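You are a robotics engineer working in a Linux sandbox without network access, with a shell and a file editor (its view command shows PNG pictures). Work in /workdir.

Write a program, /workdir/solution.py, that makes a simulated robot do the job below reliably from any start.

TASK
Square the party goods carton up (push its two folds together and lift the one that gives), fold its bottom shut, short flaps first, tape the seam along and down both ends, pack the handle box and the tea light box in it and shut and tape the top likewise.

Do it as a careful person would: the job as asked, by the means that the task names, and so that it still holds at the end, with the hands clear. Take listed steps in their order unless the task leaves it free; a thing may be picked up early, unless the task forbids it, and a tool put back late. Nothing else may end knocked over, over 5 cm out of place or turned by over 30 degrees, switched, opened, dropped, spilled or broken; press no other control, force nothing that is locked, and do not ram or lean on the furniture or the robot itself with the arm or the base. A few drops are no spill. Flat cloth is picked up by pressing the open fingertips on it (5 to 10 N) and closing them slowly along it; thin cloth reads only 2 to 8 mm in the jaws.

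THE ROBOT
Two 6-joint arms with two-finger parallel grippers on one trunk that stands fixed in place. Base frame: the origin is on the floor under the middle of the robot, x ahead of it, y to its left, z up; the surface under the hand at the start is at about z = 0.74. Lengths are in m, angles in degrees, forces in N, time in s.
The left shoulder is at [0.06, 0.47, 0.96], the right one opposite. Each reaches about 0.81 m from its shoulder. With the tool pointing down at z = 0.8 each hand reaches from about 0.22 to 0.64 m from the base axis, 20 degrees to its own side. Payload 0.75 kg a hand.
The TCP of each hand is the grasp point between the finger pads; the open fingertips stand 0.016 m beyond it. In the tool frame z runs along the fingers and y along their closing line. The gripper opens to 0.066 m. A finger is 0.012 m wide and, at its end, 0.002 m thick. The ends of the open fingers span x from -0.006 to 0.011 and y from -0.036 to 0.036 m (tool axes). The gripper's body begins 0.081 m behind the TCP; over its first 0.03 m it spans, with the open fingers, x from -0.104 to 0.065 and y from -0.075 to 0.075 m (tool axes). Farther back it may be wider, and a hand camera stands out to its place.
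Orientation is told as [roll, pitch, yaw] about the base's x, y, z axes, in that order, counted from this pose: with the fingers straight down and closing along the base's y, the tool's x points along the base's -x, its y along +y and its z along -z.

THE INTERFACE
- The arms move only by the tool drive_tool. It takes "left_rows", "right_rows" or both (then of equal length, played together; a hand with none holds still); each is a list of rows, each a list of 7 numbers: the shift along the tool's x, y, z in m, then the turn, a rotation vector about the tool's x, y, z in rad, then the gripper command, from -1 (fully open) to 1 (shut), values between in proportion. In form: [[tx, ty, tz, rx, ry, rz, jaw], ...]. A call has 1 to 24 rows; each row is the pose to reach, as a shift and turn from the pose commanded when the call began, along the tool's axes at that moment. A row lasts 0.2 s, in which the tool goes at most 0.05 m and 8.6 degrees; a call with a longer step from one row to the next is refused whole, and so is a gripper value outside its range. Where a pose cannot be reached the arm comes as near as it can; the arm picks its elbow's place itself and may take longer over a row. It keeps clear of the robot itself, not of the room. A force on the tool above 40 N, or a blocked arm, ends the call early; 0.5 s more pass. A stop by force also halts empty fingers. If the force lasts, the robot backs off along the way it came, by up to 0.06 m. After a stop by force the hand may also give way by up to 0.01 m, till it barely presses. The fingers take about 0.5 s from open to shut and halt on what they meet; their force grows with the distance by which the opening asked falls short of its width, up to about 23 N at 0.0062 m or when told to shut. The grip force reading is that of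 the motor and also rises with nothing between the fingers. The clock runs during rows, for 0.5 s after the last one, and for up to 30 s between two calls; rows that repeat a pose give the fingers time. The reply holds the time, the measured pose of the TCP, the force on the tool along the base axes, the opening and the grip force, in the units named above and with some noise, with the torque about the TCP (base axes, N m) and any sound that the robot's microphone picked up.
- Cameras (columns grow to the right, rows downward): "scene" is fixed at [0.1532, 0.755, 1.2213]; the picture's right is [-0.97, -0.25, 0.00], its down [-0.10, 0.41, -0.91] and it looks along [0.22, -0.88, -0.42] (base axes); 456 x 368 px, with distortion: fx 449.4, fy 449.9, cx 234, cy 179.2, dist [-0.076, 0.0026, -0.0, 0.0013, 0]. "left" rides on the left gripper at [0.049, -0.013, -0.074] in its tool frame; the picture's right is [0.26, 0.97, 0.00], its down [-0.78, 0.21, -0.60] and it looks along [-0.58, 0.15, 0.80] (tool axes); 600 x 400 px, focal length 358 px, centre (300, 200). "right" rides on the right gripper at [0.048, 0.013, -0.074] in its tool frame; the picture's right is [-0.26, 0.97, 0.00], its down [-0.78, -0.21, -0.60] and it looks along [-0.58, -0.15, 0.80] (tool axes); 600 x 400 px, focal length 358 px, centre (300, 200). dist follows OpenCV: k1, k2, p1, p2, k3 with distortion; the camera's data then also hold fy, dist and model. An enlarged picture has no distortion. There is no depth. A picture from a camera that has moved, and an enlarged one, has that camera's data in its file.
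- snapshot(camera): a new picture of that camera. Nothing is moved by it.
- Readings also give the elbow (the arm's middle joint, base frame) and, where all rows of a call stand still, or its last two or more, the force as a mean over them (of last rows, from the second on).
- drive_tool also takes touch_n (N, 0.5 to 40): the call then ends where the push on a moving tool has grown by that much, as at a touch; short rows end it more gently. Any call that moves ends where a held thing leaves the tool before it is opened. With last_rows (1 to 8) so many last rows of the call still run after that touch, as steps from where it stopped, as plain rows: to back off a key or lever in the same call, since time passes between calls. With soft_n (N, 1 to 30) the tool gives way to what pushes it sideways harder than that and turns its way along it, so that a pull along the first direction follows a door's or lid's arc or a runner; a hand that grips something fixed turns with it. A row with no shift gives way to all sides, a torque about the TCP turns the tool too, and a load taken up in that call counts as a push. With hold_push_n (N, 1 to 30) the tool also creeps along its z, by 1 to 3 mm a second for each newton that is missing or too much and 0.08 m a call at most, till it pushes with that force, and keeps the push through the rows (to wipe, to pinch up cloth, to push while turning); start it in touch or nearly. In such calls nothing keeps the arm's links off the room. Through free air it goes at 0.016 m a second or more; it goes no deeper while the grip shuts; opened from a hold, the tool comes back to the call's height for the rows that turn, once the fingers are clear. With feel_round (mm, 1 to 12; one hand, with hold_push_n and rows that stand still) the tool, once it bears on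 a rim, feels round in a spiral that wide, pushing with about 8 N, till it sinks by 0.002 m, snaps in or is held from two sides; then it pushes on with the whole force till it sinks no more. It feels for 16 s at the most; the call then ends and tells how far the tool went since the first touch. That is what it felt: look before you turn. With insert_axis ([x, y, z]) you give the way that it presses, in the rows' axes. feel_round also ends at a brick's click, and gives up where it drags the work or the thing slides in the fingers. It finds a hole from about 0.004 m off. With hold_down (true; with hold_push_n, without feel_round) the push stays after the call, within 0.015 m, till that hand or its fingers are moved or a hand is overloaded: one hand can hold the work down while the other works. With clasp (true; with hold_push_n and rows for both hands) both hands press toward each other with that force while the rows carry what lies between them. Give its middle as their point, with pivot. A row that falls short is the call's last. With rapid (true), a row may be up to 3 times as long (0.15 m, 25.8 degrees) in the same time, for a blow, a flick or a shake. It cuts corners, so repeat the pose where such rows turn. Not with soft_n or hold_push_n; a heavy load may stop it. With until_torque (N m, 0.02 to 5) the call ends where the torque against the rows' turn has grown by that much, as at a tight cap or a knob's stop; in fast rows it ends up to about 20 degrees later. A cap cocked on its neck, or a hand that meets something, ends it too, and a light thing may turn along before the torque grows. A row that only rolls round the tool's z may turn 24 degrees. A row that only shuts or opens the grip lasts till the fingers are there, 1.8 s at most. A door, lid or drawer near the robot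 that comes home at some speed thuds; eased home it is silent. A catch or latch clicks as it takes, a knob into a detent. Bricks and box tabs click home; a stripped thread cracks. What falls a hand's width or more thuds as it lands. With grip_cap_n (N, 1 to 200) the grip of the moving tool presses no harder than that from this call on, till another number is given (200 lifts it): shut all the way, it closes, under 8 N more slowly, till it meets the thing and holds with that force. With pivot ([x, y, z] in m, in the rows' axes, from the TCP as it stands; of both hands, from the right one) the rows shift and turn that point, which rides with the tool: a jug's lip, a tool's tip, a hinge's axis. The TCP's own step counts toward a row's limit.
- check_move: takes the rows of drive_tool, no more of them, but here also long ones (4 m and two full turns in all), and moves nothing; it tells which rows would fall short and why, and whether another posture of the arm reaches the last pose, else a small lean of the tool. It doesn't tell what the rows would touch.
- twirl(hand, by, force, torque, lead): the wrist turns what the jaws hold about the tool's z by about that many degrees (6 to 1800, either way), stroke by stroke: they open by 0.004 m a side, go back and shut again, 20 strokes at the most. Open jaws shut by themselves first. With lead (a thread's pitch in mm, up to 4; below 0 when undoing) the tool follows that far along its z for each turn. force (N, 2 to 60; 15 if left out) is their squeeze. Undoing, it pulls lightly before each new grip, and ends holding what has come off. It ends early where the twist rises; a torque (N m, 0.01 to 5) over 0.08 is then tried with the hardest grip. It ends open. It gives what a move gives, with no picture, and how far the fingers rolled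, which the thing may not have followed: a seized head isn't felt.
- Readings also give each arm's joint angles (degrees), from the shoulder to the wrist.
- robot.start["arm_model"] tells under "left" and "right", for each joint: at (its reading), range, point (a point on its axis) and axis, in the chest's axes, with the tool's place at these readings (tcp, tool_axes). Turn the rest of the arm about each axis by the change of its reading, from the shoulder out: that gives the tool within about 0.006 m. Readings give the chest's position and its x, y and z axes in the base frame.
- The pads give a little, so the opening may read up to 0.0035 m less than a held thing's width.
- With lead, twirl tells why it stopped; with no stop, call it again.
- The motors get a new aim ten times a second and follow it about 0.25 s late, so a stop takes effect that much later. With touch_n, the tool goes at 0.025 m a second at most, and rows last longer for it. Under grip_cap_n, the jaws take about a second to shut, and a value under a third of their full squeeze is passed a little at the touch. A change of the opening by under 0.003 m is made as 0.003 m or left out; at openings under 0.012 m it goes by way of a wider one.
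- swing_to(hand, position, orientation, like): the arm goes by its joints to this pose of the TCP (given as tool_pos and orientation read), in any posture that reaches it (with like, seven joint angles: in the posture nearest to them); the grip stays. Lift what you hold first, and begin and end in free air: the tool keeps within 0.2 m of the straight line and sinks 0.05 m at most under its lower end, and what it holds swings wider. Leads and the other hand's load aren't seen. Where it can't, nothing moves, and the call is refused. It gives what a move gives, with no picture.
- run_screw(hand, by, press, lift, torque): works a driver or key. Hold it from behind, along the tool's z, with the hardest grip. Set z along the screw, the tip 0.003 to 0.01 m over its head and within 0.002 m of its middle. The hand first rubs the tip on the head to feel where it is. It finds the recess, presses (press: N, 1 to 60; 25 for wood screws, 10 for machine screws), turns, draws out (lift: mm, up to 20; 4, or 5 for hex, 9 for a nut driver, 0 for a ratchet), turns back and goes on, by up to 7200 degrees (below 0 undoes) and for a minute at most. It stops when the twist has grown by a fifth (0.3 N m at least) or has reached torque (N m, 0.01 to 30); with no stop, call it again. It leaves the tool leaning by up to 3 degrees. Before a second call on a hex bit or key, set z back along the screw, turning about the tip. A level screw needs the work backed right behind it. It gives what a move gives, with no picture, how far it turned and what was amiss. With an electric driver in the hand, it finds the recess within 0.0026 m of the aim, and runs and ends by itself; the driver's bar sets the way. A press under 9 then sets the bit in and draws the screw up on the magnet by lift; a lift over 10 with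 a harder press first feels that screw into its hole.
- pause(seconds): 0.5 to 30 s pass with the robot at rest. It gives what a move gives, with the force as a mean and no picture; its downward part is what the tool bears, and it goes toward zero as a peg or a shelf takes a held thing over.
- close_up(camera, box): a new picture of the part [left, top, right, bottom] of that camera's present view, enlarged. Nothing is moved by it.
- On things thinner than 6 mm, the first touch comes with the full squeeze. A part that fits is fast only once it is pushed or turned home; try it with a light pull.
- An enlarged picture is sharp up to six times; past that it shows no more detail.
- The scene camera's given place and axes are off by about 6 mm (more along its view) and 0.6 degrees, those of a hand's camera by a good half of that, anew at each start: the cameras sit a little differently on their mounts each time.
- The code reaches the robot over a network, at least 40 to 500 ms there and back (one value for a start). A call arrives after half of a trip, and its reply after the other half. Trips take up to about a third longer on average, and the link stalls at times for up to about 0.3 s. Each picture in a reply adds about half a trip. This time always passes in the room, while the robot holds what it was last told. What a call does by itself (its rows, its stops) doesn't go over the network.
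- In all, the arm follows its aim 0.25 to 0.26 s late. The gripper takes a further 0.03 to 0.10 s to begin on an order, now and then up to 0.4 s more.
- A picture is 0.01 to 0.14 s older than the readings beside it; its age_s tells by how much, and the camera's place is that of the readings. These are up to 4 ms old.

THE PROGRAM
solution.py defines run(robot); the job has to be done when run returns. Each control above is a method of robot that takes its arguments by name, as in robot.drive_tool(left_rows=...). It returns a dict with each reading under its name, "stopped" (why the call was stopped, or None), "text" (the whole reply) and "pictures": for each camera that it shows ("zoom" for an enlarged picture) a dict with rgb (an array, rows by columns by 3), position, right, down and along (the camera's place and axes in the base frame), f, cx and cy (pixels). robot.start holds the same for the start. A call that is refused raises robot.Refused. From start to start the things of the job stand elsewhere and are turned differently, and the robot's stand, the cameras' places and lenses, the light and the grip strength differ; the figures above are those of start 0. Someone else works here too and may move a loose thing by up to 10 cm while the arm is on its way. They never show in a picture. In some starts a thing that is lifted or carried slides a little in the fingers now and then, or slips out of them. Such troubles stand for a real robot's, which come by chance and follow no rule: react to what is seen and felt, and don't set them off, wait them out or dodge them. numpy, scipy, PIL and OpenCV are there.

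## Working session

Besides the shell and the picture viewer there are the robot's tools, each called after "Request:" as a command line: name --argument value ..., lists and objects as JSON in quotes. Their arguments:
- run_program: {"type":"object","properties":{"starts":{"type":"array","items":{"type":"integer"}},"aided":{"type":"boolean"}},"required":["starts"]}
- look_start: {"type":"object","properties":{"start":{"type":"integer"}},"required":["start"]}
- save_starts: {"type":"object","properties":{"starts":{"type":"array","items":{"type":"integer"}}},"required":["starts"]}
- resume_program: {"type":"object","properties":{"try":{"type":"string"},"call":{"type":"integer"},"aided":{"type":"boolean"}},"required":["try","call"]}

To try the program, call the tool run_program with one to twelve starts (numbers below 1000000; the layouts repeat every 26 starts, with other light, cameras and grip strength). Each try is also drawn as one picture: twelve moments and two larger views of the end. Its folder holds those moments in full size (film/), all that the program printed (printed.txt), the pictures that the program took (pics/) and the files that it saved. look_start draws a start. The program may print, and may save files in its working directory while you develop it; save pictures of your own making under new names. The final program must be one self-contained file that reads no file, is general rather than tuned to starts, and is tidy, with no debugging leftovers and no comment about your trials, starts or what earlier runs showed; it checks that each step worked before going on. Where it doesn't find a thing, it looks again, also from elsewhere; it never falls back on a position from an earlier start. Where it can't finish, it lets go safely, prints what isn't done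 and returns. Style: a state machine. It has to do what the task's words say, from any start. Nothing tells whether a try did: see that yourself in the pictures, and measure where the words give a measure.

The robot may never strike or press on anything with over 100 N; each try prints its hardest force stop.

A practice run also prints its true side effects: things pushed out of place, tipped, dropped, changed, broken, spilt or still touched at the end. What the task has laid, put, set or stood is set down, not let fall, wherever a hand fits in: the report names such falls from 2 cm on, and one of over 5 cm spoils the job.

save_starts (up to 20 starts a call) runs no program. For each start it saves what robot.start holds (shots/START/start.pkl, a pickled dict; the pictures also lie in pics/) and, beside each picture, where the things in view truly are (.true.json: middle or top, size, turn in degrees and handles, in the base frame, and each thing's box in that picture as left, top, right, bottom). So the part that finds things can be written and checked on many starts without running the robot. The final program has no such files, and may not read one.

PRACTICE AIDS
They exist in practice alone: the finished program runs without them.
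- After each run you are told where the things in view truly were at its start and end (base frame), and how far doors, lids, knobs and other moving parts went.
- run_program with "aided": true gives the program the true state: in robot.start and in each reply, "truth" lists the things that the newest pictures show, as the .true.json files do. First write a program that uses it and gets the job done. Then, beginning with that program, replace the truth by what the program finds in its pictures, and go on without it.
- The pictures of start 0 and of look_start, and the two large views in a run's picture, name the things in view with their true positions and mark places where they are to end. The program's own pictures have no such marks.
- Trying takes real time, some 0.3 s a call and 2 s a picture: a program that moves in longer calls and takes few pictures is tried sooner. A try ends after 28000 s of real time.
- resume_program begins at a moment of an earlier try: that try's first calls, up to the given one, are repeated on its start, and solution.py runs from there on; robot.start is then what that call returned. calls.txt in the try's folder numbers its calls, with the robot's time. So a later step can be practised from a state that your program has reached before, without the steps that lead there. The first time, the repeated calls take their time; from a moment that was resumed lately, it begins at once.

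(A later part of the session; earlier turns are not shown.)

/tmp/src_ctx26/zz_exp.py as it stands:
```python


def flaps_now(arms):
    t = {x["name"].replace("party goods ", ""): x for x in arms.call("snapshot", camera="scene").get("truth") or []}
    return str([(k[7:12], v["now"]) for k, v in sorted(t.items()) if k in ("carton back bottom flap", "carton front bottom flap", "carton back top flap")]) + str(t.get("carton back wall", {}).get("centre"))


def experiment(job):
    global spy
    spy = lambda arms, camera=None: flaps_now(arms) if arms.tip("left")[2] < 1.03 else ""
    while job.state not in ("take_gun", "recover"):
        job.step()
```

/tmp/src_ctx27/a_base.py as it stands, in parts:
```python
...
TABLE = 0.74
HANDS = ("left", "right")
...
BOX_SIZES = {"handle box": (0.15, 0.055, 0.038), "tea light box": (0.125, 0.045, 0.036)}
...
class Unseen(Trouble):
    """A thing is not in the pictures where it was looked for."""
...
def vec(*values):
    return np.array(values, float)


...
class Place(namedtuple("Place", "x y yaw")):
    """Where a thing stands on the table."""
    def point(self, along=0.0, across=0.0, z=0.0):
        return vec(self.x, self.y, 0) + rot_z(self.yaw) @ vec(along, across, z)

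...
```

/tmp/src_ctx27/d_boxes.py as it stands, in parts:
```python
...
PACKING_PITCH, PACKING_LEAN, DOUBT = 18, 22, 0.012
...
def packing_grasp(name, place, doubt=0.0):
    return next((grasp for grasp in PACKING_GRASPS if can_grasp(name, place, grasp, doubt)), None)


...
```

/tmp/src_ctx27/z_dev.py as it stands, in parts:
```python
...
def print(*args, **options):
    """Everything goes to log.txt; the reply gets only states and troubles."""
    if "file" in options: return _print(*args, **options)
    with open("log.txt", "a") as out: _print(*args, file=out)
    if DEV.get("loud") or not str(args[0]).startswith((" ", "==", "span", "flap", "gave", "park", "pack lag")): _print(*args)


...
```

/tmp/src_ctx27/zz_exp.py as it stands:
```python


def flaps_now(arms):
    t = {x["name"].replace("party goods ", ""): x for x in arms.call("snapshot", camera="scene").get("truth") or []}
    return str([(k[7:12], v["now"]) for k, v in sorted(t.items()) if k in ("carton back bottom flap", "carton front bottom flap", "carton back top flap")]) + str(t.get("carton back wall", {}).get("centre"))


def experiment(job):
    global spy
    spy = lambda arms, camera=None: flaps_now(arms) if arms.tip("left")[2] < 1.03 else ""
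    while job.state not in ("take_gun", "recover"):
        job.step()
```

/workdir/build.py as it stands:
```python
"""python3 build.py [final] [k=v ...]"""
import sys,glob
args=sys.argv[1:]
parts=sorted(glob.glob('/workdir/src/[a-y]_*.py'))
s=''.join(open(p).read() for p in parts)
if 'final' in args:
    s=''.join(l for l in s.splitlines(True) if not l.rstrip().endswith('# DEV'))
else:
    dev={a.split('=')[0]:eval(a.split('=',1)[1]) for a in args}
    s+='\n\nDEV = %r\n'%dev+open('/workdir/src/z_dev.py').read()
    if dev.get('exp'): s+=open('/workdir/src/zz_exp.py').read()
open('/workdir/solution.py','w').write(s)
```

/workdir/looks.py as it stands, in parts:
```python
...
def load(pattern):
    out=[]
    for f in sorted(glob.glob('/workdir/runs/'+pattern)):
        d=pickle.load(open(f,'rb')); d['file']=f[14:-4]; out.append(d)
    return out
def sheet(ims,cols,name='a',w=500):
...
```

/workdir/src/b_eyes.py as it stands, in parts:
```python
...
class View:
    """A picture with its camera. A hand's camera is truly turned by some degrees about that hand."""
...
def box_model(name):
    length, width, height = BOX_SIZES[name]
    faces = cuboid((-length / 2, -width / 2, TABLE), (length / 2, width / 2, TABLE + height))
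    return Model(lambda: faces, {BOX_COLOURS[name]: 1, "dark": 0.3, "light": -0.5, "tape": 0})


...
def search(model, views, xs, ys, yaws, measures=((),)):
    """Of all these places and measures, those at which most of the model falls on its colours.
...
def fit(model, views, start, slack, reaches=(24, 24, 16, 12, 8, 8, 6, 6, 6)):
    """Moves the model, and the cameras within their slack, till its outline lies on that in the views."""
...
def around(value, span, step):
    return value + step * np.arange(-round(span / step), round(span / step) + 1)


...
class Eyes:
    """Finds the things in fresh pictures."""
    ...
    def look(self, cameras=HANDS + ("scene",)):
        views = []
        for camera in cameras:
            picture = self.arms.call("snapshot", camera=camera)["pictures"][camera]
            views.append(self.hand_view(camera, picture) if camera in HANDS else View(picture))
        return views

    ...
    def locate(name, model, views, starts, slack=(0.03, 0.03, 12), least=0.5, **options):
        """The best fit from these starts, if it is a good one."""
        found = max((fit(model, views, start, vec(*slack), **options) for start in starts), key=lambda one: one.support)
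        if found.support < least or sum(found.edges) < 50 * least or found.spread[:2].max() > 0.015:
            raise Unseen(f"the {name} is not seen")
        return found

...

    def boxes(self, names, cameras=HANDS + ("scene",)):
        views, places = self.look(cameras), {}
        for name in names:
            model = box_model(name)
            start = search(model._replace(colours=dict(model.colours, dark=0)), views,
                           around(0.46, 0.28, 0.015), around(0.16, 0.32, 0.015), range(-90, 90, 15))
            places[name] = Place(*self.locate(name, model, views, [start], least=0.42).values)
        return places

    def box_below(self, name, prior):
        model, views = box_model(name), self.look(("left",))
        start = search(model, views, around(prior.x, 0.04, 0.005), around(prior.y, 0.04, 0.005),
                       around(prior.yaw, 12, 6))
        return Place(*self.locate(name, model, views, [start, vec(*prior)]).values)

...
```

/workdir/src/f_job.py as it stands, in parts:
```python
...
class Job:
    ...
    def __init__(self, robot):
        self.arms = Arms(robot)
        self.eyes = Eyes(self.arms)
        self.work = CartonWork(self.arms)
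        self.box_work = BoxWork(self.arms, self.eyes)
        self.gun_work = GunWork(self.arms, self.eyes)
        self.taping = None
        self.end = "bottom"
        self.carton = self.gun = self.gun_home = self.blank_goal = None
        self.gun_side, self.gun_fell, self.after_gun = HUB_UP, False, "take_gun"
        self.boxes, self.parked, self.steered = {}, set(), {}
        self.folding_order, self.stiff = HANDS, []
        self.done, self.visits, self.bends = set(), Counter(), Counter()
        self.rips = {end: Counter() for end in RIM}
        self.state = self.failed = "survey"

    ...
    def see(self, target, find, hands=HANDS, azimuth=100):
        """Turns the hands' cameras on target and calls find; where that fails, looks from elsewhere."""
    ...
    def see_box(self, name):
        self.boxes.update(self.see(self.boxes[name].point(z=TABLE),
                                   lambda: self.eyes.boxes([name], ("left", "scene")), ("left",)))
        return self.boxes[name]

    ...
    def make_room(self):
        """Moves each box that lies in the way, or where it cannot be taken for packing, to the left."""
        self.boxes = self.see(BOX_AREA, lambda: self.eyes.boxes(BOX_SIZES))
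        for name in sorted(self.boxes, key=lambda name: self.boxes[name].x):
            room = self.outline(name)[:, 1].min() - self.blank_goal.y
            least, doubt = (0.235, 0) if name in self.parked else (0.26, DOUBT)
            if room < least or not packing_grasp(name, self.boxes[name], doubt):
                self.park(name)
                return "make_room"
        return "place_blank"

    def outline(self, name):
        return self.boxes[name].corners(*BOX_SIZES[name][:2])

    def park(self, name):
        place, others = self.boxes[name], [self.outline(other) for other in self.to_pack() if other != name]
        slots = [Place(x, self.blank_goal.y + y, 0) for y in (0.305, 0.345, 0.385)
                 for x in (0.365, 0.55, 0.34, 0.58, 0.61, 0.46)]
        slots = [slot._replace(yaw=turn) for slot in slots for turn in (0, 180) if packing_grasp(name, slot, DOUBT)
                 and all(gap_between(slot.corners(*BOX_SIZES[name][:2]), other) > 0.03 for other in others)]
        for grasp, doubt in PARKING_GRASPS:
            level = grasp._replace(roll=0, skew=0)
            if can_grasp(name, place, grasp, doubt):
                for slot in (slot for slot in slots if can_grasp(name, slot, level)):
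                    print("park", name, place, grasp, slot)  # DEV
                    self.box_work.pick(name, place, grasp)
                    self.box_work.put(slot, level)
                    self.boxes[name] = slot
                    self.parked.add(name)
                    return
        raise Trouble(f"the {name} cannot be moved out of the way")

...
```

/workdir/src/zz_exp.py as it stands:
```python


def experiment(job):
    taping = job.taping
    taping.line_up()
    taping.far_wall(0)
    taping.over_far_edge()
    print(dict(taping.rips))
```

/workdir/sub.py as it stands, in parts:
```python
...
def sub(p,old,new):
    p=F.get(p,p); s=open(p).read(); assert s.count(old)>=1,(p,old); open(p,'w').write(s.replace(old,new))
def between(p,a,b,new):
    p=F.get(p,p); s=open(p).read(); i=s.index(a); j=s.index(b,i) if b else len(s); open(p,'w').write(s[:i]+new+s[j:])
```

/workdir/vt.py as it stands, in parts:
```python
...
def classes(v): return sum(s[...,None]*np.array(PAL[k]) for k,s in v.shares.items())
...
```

View /workdir/view/a.png

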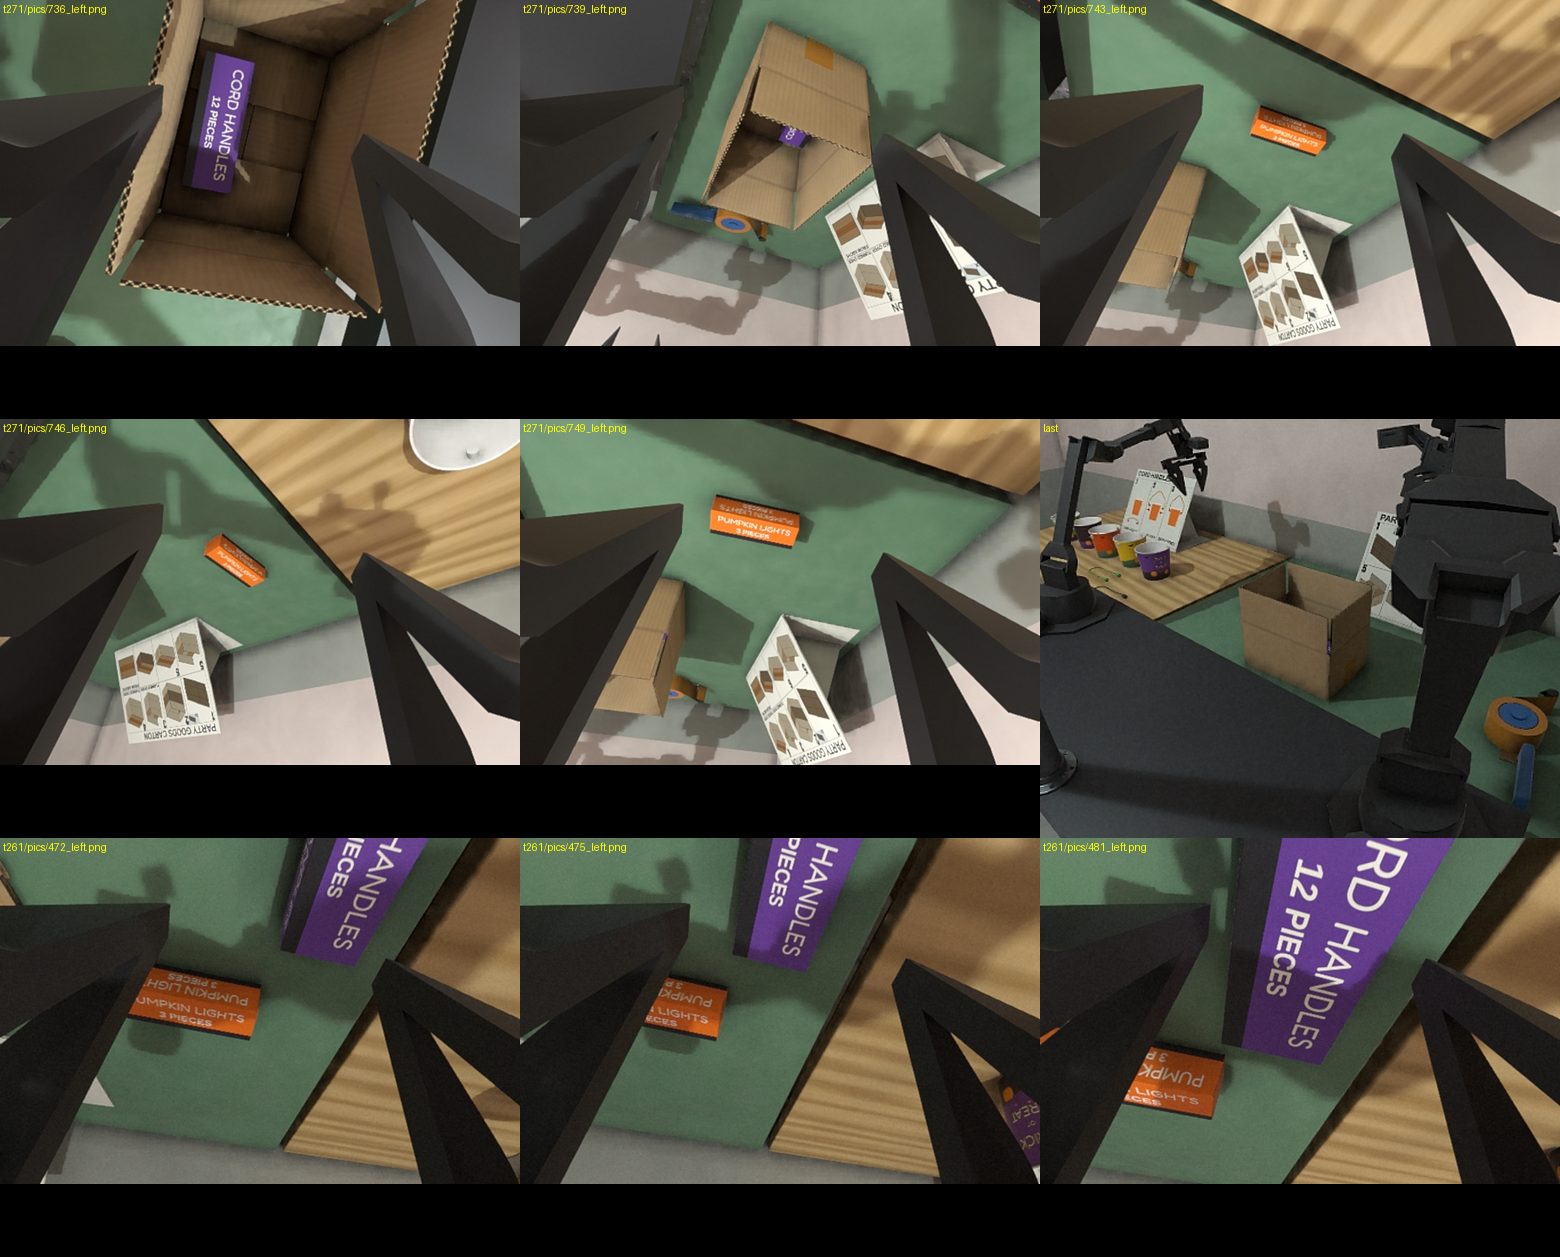

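```bash
cd /workdir; sed -n '/^class Eyes/,/    def fit_gun/p' src/b_eyes.py; cat runs/174_start271/pics/743_left.json; tail -12 runs/174_start271/calls.txt | cut -c1-220; sed -n 30,42p runs/174_start261/calls.txt | cut -c1-160; sed -n '/^def packing_grasp/,/^class/p' src/d_boxes.py
```

```text
class Eyes:
    """Finds the things in fresh pictures."""

    def __init__(self, arms):
        self.arms = arms
        self.mounts = {hand: [] for hand in HANDS}
        self.astride = None

    def look(self, cameras=HANDS + ("scene",)):
        views = []
        for camera in cameras:
            picture = self.arms.call("snapshot", camera=camera)["pictures"][camera]
            views.append(self.hand_view(camera, picture) if camera in HANDS else View(picture))
        return views

    def hand_view(self, hand, picture):
        """The open fingers in the first pictures show how far the camera sits off its given place."""
        pose, mounts = self.arms.pose(hand), self.mounts[hand]
        view = View(picture, pose.p)
        if len(mounts) < 5 and self.arms.width(hand) > 0.065:
            fingers = Model(lambda: moved(finger_faces(0.03), pose.p, pose.R), dict(dark=1))
            found = fit(fingers, [view.pinned(None, 0.004)], np.zeros(3), vec(1e-6, 1e-6, 1e-4))
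            if found.support > 0.5:
                mounts.append(found.corrections[0, 3:6] @ pose.R)
        if mounts:
            view.position = view.position + pose.R @ np.median(mounts, axis=0)
        for corner, one, other in moved(finger_faces(0.05), pose.p, pose.R):
            outline = view.project(corner + np.array([0 * one, one, one + other, other])).astype(np.int32)
            cv2.fillConvexPoly(view.clear, outline, 0)
        view.clear = cv2.erode(view.clear, np.ones((17, 17)))
        return view

    @staticmethod
    def locate(name, model, views, starts, slack=(0.03, 0.03, 12), least=0.5, **options):
        """The best fit from these starts, if it is a good one."""
        found = max((fit(model, views, start, vec(*slack), **options) for start in starts), key=lambda one: one.support)
        if found.support < least or sum(found.edges) < 50 * least or found.spread[:2].max() > 0.015:
            raise Unseen(f"the {name} is not seen")
        return found

    def fit_gun(self, views, starts, least):
{"position": [0.4185, 0.6538, 1.1397], "right": [0.9063, 0.4144, -0.083], "down": [0.3214, -0.5482, 0.7721], "along": [0.2744, -0.7264, -0.63], "f": 357.5, "cx": 300.0, "cy": 200.0, "age_s": 0.072}702 1171.7 s drive_tool
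703 1171.9 s snapshot
704 1172.2 s snapshot
705 1175.8 s drive_tool
706 1176.0 s snapshot
707 1176.3 s snapshot
708 1180.5 s drive_tool
709 1181.4 s swing_to
710 1182.2 s swing_to
711 1183.5 s drive_tool
712 1184.3 s swing_to
713 1185.2 s swing_to
30 54.4 s snapshot
31 55.1 s snapshot
32 61.2 s drive_tool
33 62.5 s drive_tool
34 63.8 s drive_tool
35 64.4 s snapshot
36 66.2 s drive_tool
37 67.6 s drive_tool
38 68.0 s snapshot
39 70.1 s drive_tool
40 71.5 s drive_tool
41 71.9 s snapshot
42 73.8 s drive_tool
def packing_grasp(name, place, doubt=0.0):
    return next((grasp for grasp in PACKING_GRASPS if can_grasp(name, place, grasp, doubt)), None)


def reachable(name, place, grasp):
    """The box's place, shifted along the box as little as is needed for the hand to get there."""
    for along in (0, -0.008, 0.008, -0.016, 0.016):
        near = Place(*place.point(along)[:2], place.yaw)
        pose = grasp_pose(name, near, grasp)
        if posture("left", pose) is not None and stretch("left", pose) < 0.602:
            return near
    raise Trouble(f"the {name} lies out of reach")


def gap_between(outline, other):
    """The clear distance between two rectangles, below zero where they overlap."""
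    gaps = []
    for one, two in ((outline, other), (other, outline)):
        for corner, neighbour in zip(one, np.roll(one, 1, axis=0)):
            gaps.append(((two - corner) @ unit(corner - neighbour)).min())
    return max(gaps)


class BoxWork:
```

```bash
cd /workdir; cat > /tmp/pj.py <<'E'
import sys,json; sys.path.insert(0,'/workdir')
from vt import *
from PIL import Image
def pic(run,n,cam):
    p=json.load(open('/workdir/runs/%s/pics/%03d_%s.json'%(run,n,cam))); p['rgb']=np.array(Image.open('/workdir/runs/%s/pics/%03d_%s.png'%(run,n,cam)).convert('RGB')); return p
def view(run,n,cam):
    p=pic(run,n,cam)
    return View(p) if cam=='scene' else View(p,vec(*p['position'])+0.08*vec(*p['along']))
E
python3 - <<'E'
import sys; sys.path.insert(0,'/tmp')
from pj import *
ims=[]
for n in (743,746,749):
    V=[view('174_start271',n,'left'),view('174_start271',n+1,'scene')]
    model=box_model('tea light box')
    for vs in (V,V[:1]):
        s=search(model._replace(colours=dict(model.colours,dark=0)),vs,around(0.46,0.28,0.015),around(0.16,0.32,0.015),range(-90,90,15))
        f=fit(model,vs,s,vec(0.03,0.03,12)); print(n,len(vs),s.round(3),f.values.round(3),round(f.support,2),f.edges,f.spread.round(3))
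    ims+=[(classes(v).astype(np.uint8),str(n)) for v in V]
for n in (37,68,98):
    V=[view('174_start261',n,'left'),view('174_start261',n+1,'right'),view('174_start261',n+2,'scene')]
    for name in BOX_SIZES:
        model=box_model(name)
        s=search(model._replace(colours=dict(model.colours,dark=0)),V,around(0.46,0.28,0.015),around(0.16,0.32,0.015),range(-90,90,15))
        f=fit(model,V,s,vec(0.03,0.03,12)); print(n,name,s.round(3),f.values.round(3),round(f.support,2),f.edges,f.spread.round(3))
ims+=[(v.rgb.astype(np.uint8),str(n)) for v in V]
sheet(ims,3,'a',400)
E
grep "gun side" runs/1[456]*_start{1,27,53,79,105,131,157,183,209,235}/log.txt 2>/dev/null | grep "\[3\]" | head -3; grep -n "^PACKING_GRASPS\|^PARKING_GRASPS\|^DOUBT" -A3 src/d_boxes.py src/f_job.py | head -20; sed -n '/^def can_grasp/,/^def packing_grasp/p' src/d_boxes.py
```

```text
743 2 [  0.19    0.475 -90.   ] [  0.2     0.468 -87.394] 0.33 [np.int64(0), np.int64(84)] [0.013 0.018 2.527]
743 1 [0.52 0.31 0.  ] [0.526 0.282 2.992] 0.84 [np.int64(234)] [0.016 0.012 3.056]
746 2 [  0.19    0.475 -90.   ] [  0.199   0.466 -87.814] 0.32 [np.int64(0), np.int64(80)] [0.013 0.018 2.54 ]
746 1 [0.52  0.295 0.   ] [0.533 0.269 2.639] 0.86 [np.int64(200)] [0.016 0.018 3.206]
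749 2 [  0.19    0.475 -90.   ] [  0.2     0.466 -87.149] 0.33 [np.int64(0), np.int64(84)] [0.013 0.018 2.529]
749 1 [0.535 0.31  0.   ] [0.543 0.289 1.168] 0.88 [np.int64(224)] [0.014 0.01  3.183]
37 handle box [0.37  0.175 0.   ] [ 0.372  0.177 -4.191] 0.78 [np.int64(178), np.int64(214), np.int64(178)] [0.011 0.009 1.818]
37 tea light box [  0.535   0.085 -90.   ] [  0.526   0.098 -92.416] 0.91 [np.int64(214), np.int64(212), np.int64(236)] [0.01  0.008 1.523]
68 handle box [0.37  0.175 0.   ] [ 0.369  0.177 -4.024] 0.78 [np.int64(182), np.int64(192), np.int64(184)] [0.011 0.009 1.834]
68 tea light box [  0.535   0.085 -90.   ] [  0.525   0.098 -92.4  ] 0.9 [np.int64(214), np.int64(212), np.int64(230)] [0.01  0.008 1.52 ]
98 handle box [0.37  0.175 0.   ] [ 0.371  0.18  -4.009] 0.8 [np.int64(176), np.int64(242), np.int64(180)] [0.011 0.009 1.785]
98 tea light box [  0.535   0.085 -90.   ] [  0.525   0.098 -92.464] 0.92 [np.int64(212), np.int64(214), np.int64(236)] [0.01  0.008 1.521]
runs/151_start157/log.txt:   [3] gun side 0 (553 -611 28.1) sup 0.75
runs/169_start235/log.txt:   [3] gun side 0 (553 -605 27.5) sup 0.65
src/d_boxes.py:8:PACKING_GRASPS = [Grasp(flip, PACKING_PITCH, 0, 0, 0) for flip in (0, 180)]
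src/d_boxes.py-9-
src/d_boxes.py-10-
src/d_boxes.py-11-def awkwardness(choice):
--
src/d_boxes.py:18:PARKING_GRASPS = sorted(((Grasp(*choice), doubt) for doubt in (2 * DOUBT, DOUBT, 0) for choice in itertools.product(
src/d_boxes.py-19-    (0, 180), range(-40, 51, 10), range(-20, 21, 10), range(-20, 21, 10), (0, 0.02, -0.02, 0.04, -0.04))),
src/d_boxes.py-20-    key=awkwardness)
src/d_boxes.py-21-
def can_grasp(name, place, grasp, doubt=0.0):
    """Whether the left hand can take the box, even if it lies by doubt off its place and is turned a little."""
    if BOX_SIZES[name][1] / cosd(grasp.skew) + 0.012 * abs(sind(grasp.skew)) > 0.058:
        return False
    offsets = [(0, 0, 0)] + [doubt * vec(*heading(angle)[:2], turn) for angle in range(0, 360, 90)
                             for turn in (-300, 300) if doubt]
    paths = ([grasp_pose(name, Place(*(vec(*place) + offset)), grasp, rise) for rise in (0.1, 0)] for offset in offsets)
    return all(within_reach("left", *path) and clear_of_robot(path[-1]) for path in paths)


def packing_grasp(name, place, doubt=0.0):
```

View /workdir/view/a.png

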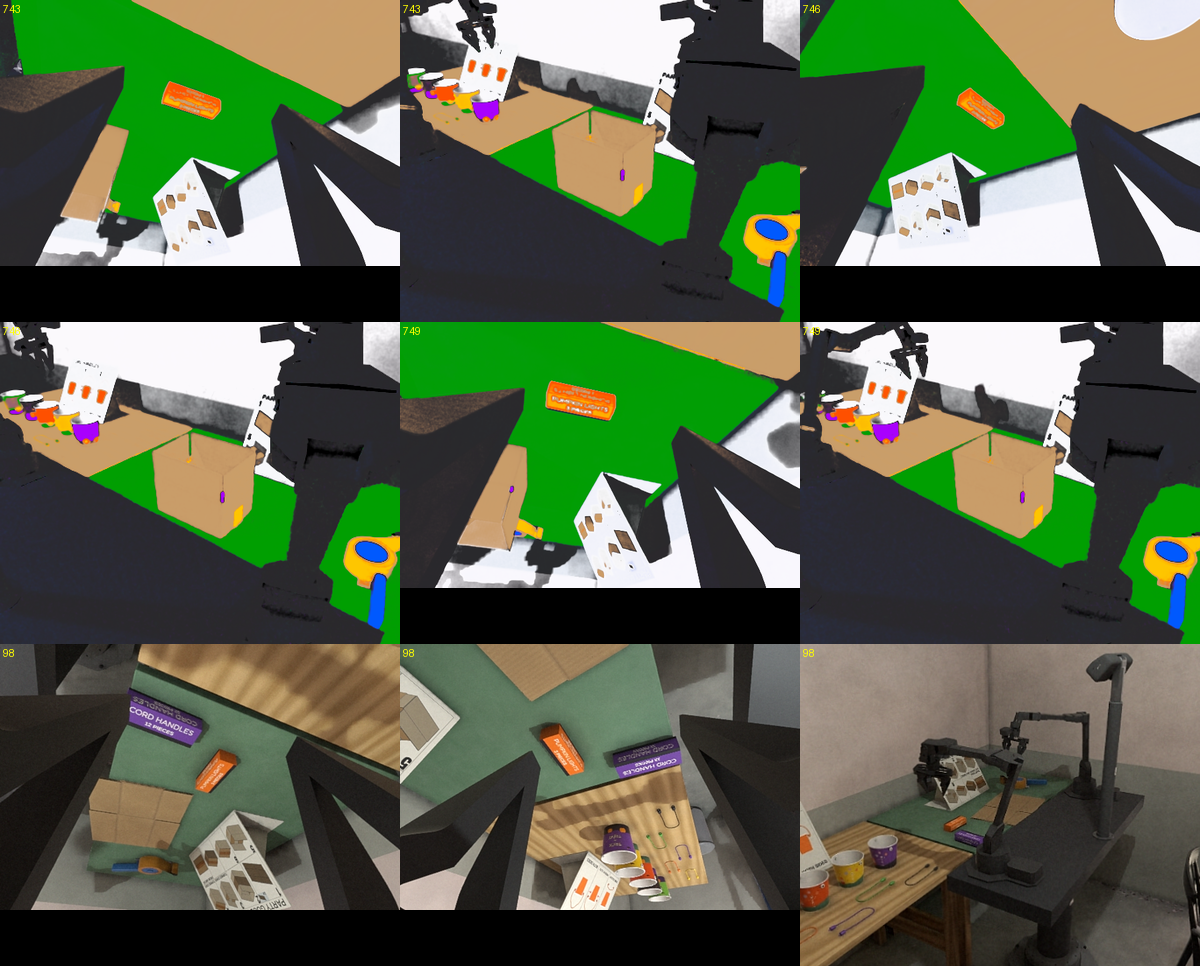

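```bash
cd /workdir; python3 - <<'E'
from sub import *
between('b','    def boxes(self','    def box_below','''    def fit_box(self, name, views):
        """The carton or an arm may hide the box from one camera, so each hand's view is also tried alone."""
        model = box_model(name)
        for some, slack, least in [(views, 0.03, 0.42)] + [([view], 0.018, 0.65) for view in views[:-1]]:
            start = search(model._replace(colours=dict(model.colours, dark=0)), some,
                           around(0.46, 0.28, 0.015), around(0.16, 0.32, 0.015), range(-90, 90, 15))
            with contextlib.suppress(Unseen):
                return Place(*self.locate(name, model, some, [start], (slack, slack, 12), least).values)
        raise Unseen(f"the {name} is not seen")

    def boxes(self, names, hands=HANDS):
        views = self.look(hands + ("scene",))
        return {name: self.fit_box(name, views) for name in names}

''')
sub('f','''        self.boxes.update(self.see(self.boxes[name].point(z=TABLE),
                                   lambda: self.eyes.boxes([name], ("left", "scene")), ("left",)))''','''        left = ("left",)
        self.boxes.update(self.see(self.boxes[name].point(z=TABLE), lambda: self.eyes.boxes([name], left), left))''')
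sub('f','self.boxes, self.parked, self.steered = {}, set(), {}','self.boxes, self.parked, self.steered = {}, Counter(), {}')
sub('f','self.parked.add(name)','self.parked[name] += 1')
sub('f','''            room = self.outline(name)[:, 1].min() - self.blank_goal.y
            least, doubt = (0.235, 0) if name in self.parked else (0.26, DOUBT)
            if room < least or not packing_grasp(name, self.boxes[name], doubt):
''','''            room, goes = self.outline(name)[:, 1].min() - self.blank_goal.y, min(self.parked[name], 2)
            awkward = goes < 2 and not packing_grasp(name, self.boxes[name], 0 if goes else DOUBT)
            if awkward or room < (0.26, 0.235, 0.19)[goes]:
''')
sub('f','''        """Moves each box that lies in the way, or where it cannot be taken for packing, to the left."""''','''        """Moves each box that lies in the way, or where it cannot be taken for packing, to the left.

        The look from afar is rough, so less is asked of a box that has been moved there already.
        """''')
E
grep -n "parked\|\.boxes(" src/*.py | cut -c1-150; python3 - <<'E'
import sys; sys.path.insert(0,'/tmp')
from pj import *
e=Eyes(None)
for n in (743,746,749):
    print(e.fit_box('tea light box',[view('174_start271',n,'left'),view('174_start271',n+1,'scene')]))
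    try: print(e.fit_box('handle box',[view('174_start271',n,'left'),view('174_start271',n+1,'scene')]))
    except Unseen as u: print(u)
E
cat /tmp/ends.py; grep -n "def watch_ends" -A14 src/c_hands.py; grep -n "def wall_marks" -A16 src/b_eyes.py; cat /tmp/walls.py | head -20
```

```text
src/f_job.py:31:        self.boxes, self.parked, self.steered = {}, Counter(), {}
src/f_job.py:91:        self.boxes.update(self.see(self.boxes[name].point(z=TABLE), lambda: self.eyes.boxes([name], left), left))
src/f_job.py:117:        self.boxes = self.see(BOX_AREA, lambda: self.eyes.boxes(BOX_SIZES))
src/f_job.py:119:            room, goes = self.outline(name)[:, 1].min() - self.blank_goal.y, min(self.parked[name], 2)
src/f_job.py:143:                    self.parked[name] += 1
Place(x=np.float64(0.5220166956981104), y=np.float64(0.28941792571404956), yaw=np.float64(4.06244645746862))
the handle box is not seen
Place(x=np.float64(0.5308391424887796), y=np.float64(0.2778230585735275), yaw=np.float64(2.4320798182554904))
the handle box is not seen
Place(x=np.float64(0.5398938757007554), y=np.float64(0.2928215066633699), yaw=np.float64(1.2611555432351464))
the handle box is not seen
import sys; sys.path.insert(0,'/workdir')
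from vt import *
import glob
run=sys.argv[1]
ims=[]
for d in sorted(glob.glob('/workdir/runs/%s_start*'%run)):
    f=sorted(glob.glob(d+'/film/11_*.png'))[0]; im=np.array(Image.open(f).convert('RGB')); h,w=im.shape[:2]
    ims.append((im[:int(h*0.85),int(w*0.25):int(w*0.95)],d[-3:]))
sheet(ims,4,'a',380); print(im.shape)
415:    def watch_ends(self, carton, top):
416-        """Turns the left hand's camera on the near end wall and the right hand's on the far one."""
417-        near, far = (carton.point(along, 0, top - 0.03) for along in (HALF_LENGTH, -HALF_LENGTH))
418-        self.arms.swing(left=drawn_in("left", sighting("left", near, leaning(60, 60, -90), 0.34, 37)),
419-                        right=drawn_in("right", sighting("right", far, leaning(-130, 25, -105), 0.38, 37)))
420-
421-    def steady(self, carton, top):
422-        """Presses on the left flap from the side, clear of the seam, so that the carton does not slide."""
423-        arms = self.arms
424-
425-        def fingers(across, height):
426-            return leant_in(carton.point(0, across, top + height), carton.yaw - 90, 30, 180)
427-
428-        arms.swing(left=fingers(-0.2, 0.06))
429-        arms.move(left=fingers(-0.06, 0.026), step=0.025)
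344:def wall_marks(view, carton, along, top):
345-    """How much a band of the tape's width stands out from the card beside it, at each millimetre down an end wall."""
346-    grid = np.stack(np.meshgrid([along], ACROSSES, top - np.arange(0.008, 0.058, 0.001), indexing="ij"), axis=-1)[0]
347-    pixels = view.project(carton.point() + grid @ rot_z(carton.yaw).T)
348-    level = np.log(np.stack([sample(plane, pixels) for plane in np.float32(view.rgb.T).swapaxes(1, 2)], axis=-1) + 4)
349-    means = ndimage.uniform_filter1d(ndimage.uniform_filter1d(level, 40, axis=0), 3, axis=1)
350-    marks = np.minimum(*(np.linalg.norm(means[84:-84] - beside, axis=2) for beside in (means[:-168], means[168:])))
351-    return marks[marks.mean(axis=1).argmax()]
352-
353-
354-def on_seam(view, carton, z):
355-    """The view with its camera moved so that the seam, bare or taped, lies where it should, as far as it shows."""
356-    band = tape_band(from_above(view, view.shares["tape"], carton, z))
357-    marks = np.minimum(darkness(view, carton, z, (1, 15)), 0.5) + 0.2 * band
358-
359-    def strength(line):
360-        columns = (line[0] + sind(line[1]) * ALONGS - ACROSSES[0]) / 0.0005
import sys; sys.path.insert(0,'/workdir')
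from vt import *
import glob,re,pickle
def check_looks(d):
    L=open(d+'/log.txt').read().splitlines(); out=[]
    for i,l in enumerate(L):
        if l.startswith('==') and ' check_tape ' in l:
            for m in L[i+1:i+8]:
                k=re.match(r'\s+\[(\d+)\] standing \(',m)
                if k: out.append((l.split()[2],int(k.group(1)))); break
    return out
def wall_image(v,corr,c,end,sign=1):
    ys=np.arange(-0.1,0.1,0.001); zs=TOP[end]+np.arange(0.02,-0.14,-0.001)
    g=np.stack(np.meshgrid([sign*HALF_LENGTH],ys,zs,indexing='ij'),-1)[0].transpose(1,0,2)
    px=v.project(c.point()+g@rot_z(c.yaw).T,corr)
    return np.stack([sample(v.rgb[...,k].astype(np.float32),px) for k in range(3)],-1)
if __name__=='__main__':
    ims=[]
    for run in sys.argv[1:]:
      for d in sorted(glob.glob('/workdir/runs/%s*'%run)):
```

```bash
cd /workdir; python3 build.py final; python3 -c "import solution; print('ok')"; awk 'length>120' solution.py | wc -l; wc -l solution.py; python3 -m pyflakes solution.py 2>&1 | head; grep -n "DEV" solution.py | head; diff /tmp/final_174.py solution.py
```

```text
ok
0
2555 solution.py
python3.13: No module named pyflakes
854,858c854,858
<     def boxes(self, names, cameras=HANDS + ("scene",)):
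<         views, places = self.look(cameras), {}
<         for name in names:
<             model = box_model(name)
<             start = search(model._replace(colours=dict(model.colours, dark=0)), views,
---
>     def fit_box(self, name, views):
>         """The carton or an arm may hide the box from one camera, so each hand's view is also tried alone."""
>         model = box_model(name)
>         for some, slack, least in [(views, 0.03, 0.42)] + [([view], 0.018, 0.65) for view in views[:-1]]:
>             start = search(model._replace(colours=dict(model.colours, dark=0)), some,
860,861c860,866
<             places[name] = Place(*self.locate(name, model, views, [start], least=0.42).values)
<         return places
---
>             with contextlib.suppress(Unseen):
>                 return Place(*self.locate(name, model, some, [start], (slack, slack, 12), least).values)
>         raise Unseen(f"the {name} is not seen")
> 
>     def boxes(self, names, hands=HANDS):
>         views = self.look(hands + ("scene",))
>         return {name: self.fit_box(name, views) for name in names}
2102c2107
<         self.boxes, self.parked, self.steered = {}, set(), {}
---
>         self.boxes, self.parked, self.steered = {}, Counter(), {}
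2161,2162c2166,2167
<         self.boxes.update(self.see(self.boxes[name].point(z=TABLE),
<                                    lambda: self.eyes.boxes([name], ("left", "scene")), ("left",)))
---
>         left = ("left",)
>         self.boxes.update(self.see(self.boxes[name].point(z=TABLE), lambda: self.eyes.boxes([name], left), left))
2184c2189,2192
<         """Moves each box that lies in the way, or where it cannot be taken for packing, to the left."""
---
>         """Moves each box that lies in the way, or where it cannot be taken for packing, to the left.
> 
>         The look from afar is rough, so less is asked of a box that has been moved there already.
>         """
2187,2189c2195,2197
<             room = self.outline(name)[:, 1].min() - self.blank_goal.y
<             least, doubt = (0.235, 0) if name in self.parked else (0.26, DOUBT)
<             if room < least or not packing_grasp(name, self.boxes[name], doubt):
---
>             room, goes = self.outline(name)[:, 1].min() - self.blank_goal.y, min(self.parked[name], 2)
>             awkward = goes < 2 and not packing_grasp(name, self.boxes[name], 0 if goes else DOUBT)
>             if awkward or room < (0.26, 0.235, 0.19)[goes]:
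2210c2218
<                     self.parked.add(name)
---
>                     self.parked[name] += 1
```

Request:
run_program --starts '[272,273,274,275,276,277,278,279,280,281,282,283]'

```text
start 272: the program ran to its end; ended at 1140 s after 710 calls; force stops 0; side effects: none; picture: runs/175_start272/film.png
truly, at the start (base frame, m): party goods carton middle [0.38, -0.13, 0.742], turned -90.0 degrees; handle box middle [0.262, 0.162, 0.759], turned 89.0 degrees; party goods carton inside top [0.325, -0.13, 0.828], turned -90.0 degrees; tea light box middle [0.448, 0.176, 0.758], turned -83.0 degrees; party goods carton left wall middle [0.38, -0.095, 0.749], turned to 2.0 degrees (shut 90.0, open 0.0); party goods carton left bottom flap middle [0.28, -0.095, 0.749], turned to 0.0 degrees (shut 90.0, open 0.0); party goods carton front bottom flap middle [0.276, -0.13, 0.742], turned to 0.0 degrees (shut 90.0, open 0.0); party goods carton left top flap middle [0.48, -0.095, 0.749], turned to 0.0 degrees (shut 90.0, open 0.0); party goods carton back bottom flap middle [0.276, -0.3, 0.752], turned to 0.0 degrees (shut 90.0, open 0.0); party goods carton back wall middle [0.38, -0.3, 0.752], turned to 178.0 degrees (shut 90.0, open 0.0); party goods carton front top flap middle [0.484, -0.13, 0.742], turned to 0.0 degrees (shut 90.0, open 0.0); party goods carton back top flap middle [0.484, -0.3, 0.752], turned to 0.0 degrees (shut 90.0, open 0.0)
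truly, at the end (base frame, m): party goods carton middle [0.381, -0.193, 0.802], turned 166.0 degrees; party goods carton back top flap middle [0.408, -0.065, 0.863], turned to 90.0 degrees (shut 90.0, open 0.0); party goods carton back wall middle [0.418, -0.023, 0.802], turned to 91.8 degrees (shut 90.0, open 0.0); party goods carton right top flap middle [0.323, -0.088, 0.857], turned to 92.2 degrees (shut 90.0, open 0.0); party goods carton left top flap middle [0.476, -0.128, 0.859], turned to 89.9 degrees (shut 90.0, open 0.0); carton leaflet middle [0.764, -0.235, 0.873], turned -90.0 degrees; party goods carton front top flap middle [0.392, -0.151, 0.863], turned to 90.1 degrees (shut 90.0, open 0.0); party goods carton left wall middle [0.518, -0.137, 0.802], turned to 88.2 degrees (shut 90.0, open 0.0); party goods carton right wall middle [0.281, -0.079, 0.802], turned to 88.2 degrees (shut 90.0, open 0.0); blue tape gun middle [0.403, -0.597, 0.769], turned 9.0 degrees
truly, parts that move: party goods carton left wall turns from 90 (shut) to 0 (open) degrees: 2 at the start, 2 to 127.8 on the way, 88.2 at the end; party goods carton left bottom flap turns from 90 (shut) to 0 (open) degrees: 0 at the start, -2.1 to 162.2 on the way, 89.7 at the end; party goods carton front bottom flap turns from 90 (shut) to 0 (open) degrees: 0 at the start, -11 to 90.3 on the way, 90 at the end; party goods carton left top flap turns from 90 (shut) to 0 (open) degrees: 0 at the start, -1.5 to 148.8 on the way, 89.9 at the end; party goods carton back bottom flap turns from 90 (shut) to 0 (open) degrees: 0 at the start, -12.8 to 90.3 on the way, 90 at the end; party goods carton back wall turns from 90 (shut) to 0 (open) degrees: 178 at the start, 52.2 to 178 on the way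, 91.8 at the end; party goods carton front top flap turns from 90 (shut) to 0 (open) degrees: 0 at the start, -12.1 to 90.3 on the way, 90.1 at the end; party goods carton back top flap turns from 90 (shut) to 0 (open) degrees: 0 at the start, -11 to 90.4 on the way, 90 at the end
The carton is packed, shut and taped.

start 273: the program ran to its end; ended at 1252 s after 732 calls; force stops 1, the hardest at 48 N; side effects: none; picture: runs/175_start273/film.png
truly, at the start (base frame, m): party goods carton middle [0.43, -0.03, 0.742], turned -90.0 degrees; handle box middle [0.366, 0.178, 0.759], turned 103.0 degrees; party goods carton inside top [0.375, -0.03, 0.828], turned -90.0 degrees; tea light box middle [0.586, 0.275, 0.758], turned 90.0 degrees; party goods carton back wall middle [0.43, -0.2, 0.752], turned to 178.0 degrees (shut 90.0, open 0.0); party goods carton back bottom flap middle [0.326, -0.2, 0.752], turned to 0.0 degrees (shut 90.0, open 0.0); party goods carton front bottom flap middle [0.326, -0.03, 0.742], turned to 0.0 degrees (shut 90.0, open 0.0); party goods carton right bottom flap middle [0.33, -0.235, 0.745], turned to -0.0 degrees (shut 90.0, open 0.0); party goods carton left wall middle [0.43, 0.005, 0.749], turned to 2.0 degrees (shut 90.0, open 0.0); party goods carton left bottom flap middle [0.33, 0.005, 0.749], turned to 0.0 degrees (shut 90.0, open 0.0); party goods carton back top flap middle [0.534, -0.2, 0.752], turned to 0.0 degrees (shut 90.0, open 0.0); party goods carton front top flap middle [0.534, -0.03, 0.742], turned to 0.0 degrees (shut 90.0, open 0.0); party goods carton left top flap middle [0.53, 0.005, 0.749], turned to 0.0 degrees (shut 90.0, open 0.0); blue tape gun middle [0.454, -0.501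, 0.769], turned 10.0 degrees; carton leaflet middle [0.814, -0.135, 0.873], turned -90.0 degrees
truly, at the end (base frame, m): party goods carton middle [0.371, -0.194, 0.802], turned 164.0 degrees; party goods carton back top flap middle [0.403, -0.068, 0.863], turned to 90.3 degrees (shut 90.0, open 0.0); party goods carton back wall middle [0.415, -0.026, 0.802], turned to 92.0 degrees (shut 90.0, open 0.0); party goods carton right top flap middle [0.318, -0.087, 0.857], turned to 92.6 degrees (shut 90.0, open 0.0); party goods carton left top flap middle [0.468, -0.134, 0.859], turned to 90.2 degrees (shut 90.0, open 0.0); party goods carton front top flap middle [0.383, -0.153, 0.863], turned to 90.2 degrees (shut 90.0, open 0.0); party goods carton left wall middle [0.51, -0.145, 0.802], turned to 88.0 degrees (shut 90.0, open 0.0); blue tape gun middle [0.443, -0.5, 0.769], turned 10.0 degrees; party goods carton right wall middle [0.276, -0.076, 0.802], turned to 88.0 degrees (shut 90.0, open 0.0); carton leaflet middle [0.814, -0.135, 0.873], turned -90.0 degrees
truly, parts that move: party goods carton back wall turns from 90 (shut) to 0 (open) degrees: 178 at the start, 50.5 to 178 on the way, 92 at the end; party goods carton back bottom flap turns from 90 (shut) to 0 (open) degrees: 0 at the start, -5.7 to 90.4 on the way, 90 at the end; party goods carton front bottom flap turns from 90 (shut) to 0 (open) degrees: 0 at the start, -6.1 to 90.7 on the way, 90 at the end; party goods carton right bottom flap turns from 90 (shut) to 0 (open) degrees: -0 at the start, -0 to 163.4 on the way, 89.7 at the end; party goods carton left wall turns from 90 (shut) to 0 (open) degrees: 2 at the start, 2 to 129.5 on the way, 88 at the end; party goods carton left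 bottom flap turns from 90 (shut) to 0 (open) degrees: 0 at the start, 0 to 167.4 on the way, 89.7 at the end; party goods carton back top flap turns from 90 (shut) to 0 (open) degrees: 0 at the start, -7.3 to 90.4 on the way, 90.3 at the end; party goods carton front top flap turns from 90 (shut) to 0 (open) degrees: 0 at the start, -5.1 to 90.5 on the way, 90.2 at the end
take_gun: stopped in row 13 (right hand): the held thing left the tool
fetch_gun: stopped in row 4 (right hand): the force on the tool passed its limit at 48 N (the readings are from after the stop) (hand on the other arm)
The carton is packed, shut and taped.

start 274: the program ran to its end; ended at 1084 s after 659 calls; force stops 0; side effects: none; picture: runs/175_start274/film.png
truly, at the start (base frame, m): party goods carton middle [0.442, -0.072, 0.742], turned -72.0 degrees; handle box middle [0.407, 0.299, 0.759], turned 96.0 degrees; party goods carton inside top [0.39, -0.089, 0.828], turned -72.0 degrees; tea light box middle [0.561, 0.269, 0.758], turned 33.0 degrees; party goods carton left bottom flap middle [0.336, -0.07, 0.749], turned to 0.0 degrees (shut 90.0, open 0.0); party goods carton front bottom flap middle [0.343, -0.104, 0.742], turned to 0.0 degrees (shut 90.0, open 0.0); party goods carton left wall middle [0.431, -0.039, 0.749], turned to 2.0 degrees (shut 90.0, open 0.0); party goods carton left top flap middle [0.526, -0.008, 0.749], turned to 0.0 degrees (shut 90.0, open 0.0); party goods carton back bottom flap middle [0.396, -0.266, 0.752], turned to 0.0 degrees (shut 90.0, open 0.0); party goods carton front top flap middle [0.541, -0.04, 0.742], turned to 0.0 degrees (shut 90.0, open 0.0); party goods carton back wall middle [0.495, -0.234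, 0.752], turned to 178.0 degrees (shut 90.0, open 0.0)
truly, at the end (base frame, m): party goods carton middle [0.392, -0.191, 0.802], turned 169.0 degrees; party goods carton back top flap middle [0.415, -0.062, 0.863], turned to 90.1 degrees (shut 90.0, open 0.0); party goods carton left top flap middle [0.485, -0.121, 0.858], turned to 91.7 degrees (shut 90.0, open 0.0); party goods carton back wall middle [0.423, -0.02, 0.802], turned to 90.6 degrees (shut 90.0, open 0.0); party goods carton right top flap middle [0.33, -0.09, 0.858], turned to 91.1 degrees (shut 90.0, open 0.0); party goods carton left wall middle [0.527, -0.129, 0.802], turned to 89.4 degrees (shut 90.0, open 0.0); party goods carton front top flap middle [0.4, -0.149, 0.863], turned to 90.3 degrees (shut 90.0, open 0.0); blue tape gun middle [0.592, -0.523, 0.769], turned 24.0 degrees; party goods carton right wall middle [0.288, -0.082, 0.802], turned to 89.4 degrees (shut 90.0, open 0.0); carton leaflet middle [0.752, -0.024, 0.873], turned -93.0 degrees
truly, parts that move: party goods carton left bottom flap turns from 90 (shut) to 0 (open) degrees: 0 at the start, -1.6 to 163 on the way, 89.8 at the end; party goods carton front bottom flap turns from 90 (shut) to 0 (open) degrees: 0 at the start, -4.6 to 90.7 on the way, 90 at the end; party goods carton left wall turns from 90 (shut) to 0 (open) degrees: 2 at the start, 2 to 134.2 on the way, 89.4 at the end; party goods carton left top flap turns from 90 (shut) to 0 (open) degrees: 0 at the start, 0 to 166.7 on the way, 91.7 at the end; party goods carton back bottom flap turns from 90 (shut) to 0 (open) degrees: 0 at the start, -4.1 to 90.6 on the way, 90 at the end; party goods carton front top flap turns from 90 (shut) to 0 (open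) degrees: 0 at the start, -12.9 to 90.5 on the way, 90.3 at the end; party goods carton back wall turns from 90 (shut) to 0 (open) degrees: 178 at the start, 45.8 to 178 on the way, 90.6 at the end; party goods carton back top flap turns from 90 (shut) to 0 (open) degrees: -0 at the start, -10.2 to 90.4 on the way, 90.1 at the end
The carton is packed, shut and taped.

start 275: the program ran to its end; ended at 1200 s after 715 calls; force stops 0; side effects: none; picture: runs/175_start275/film.png
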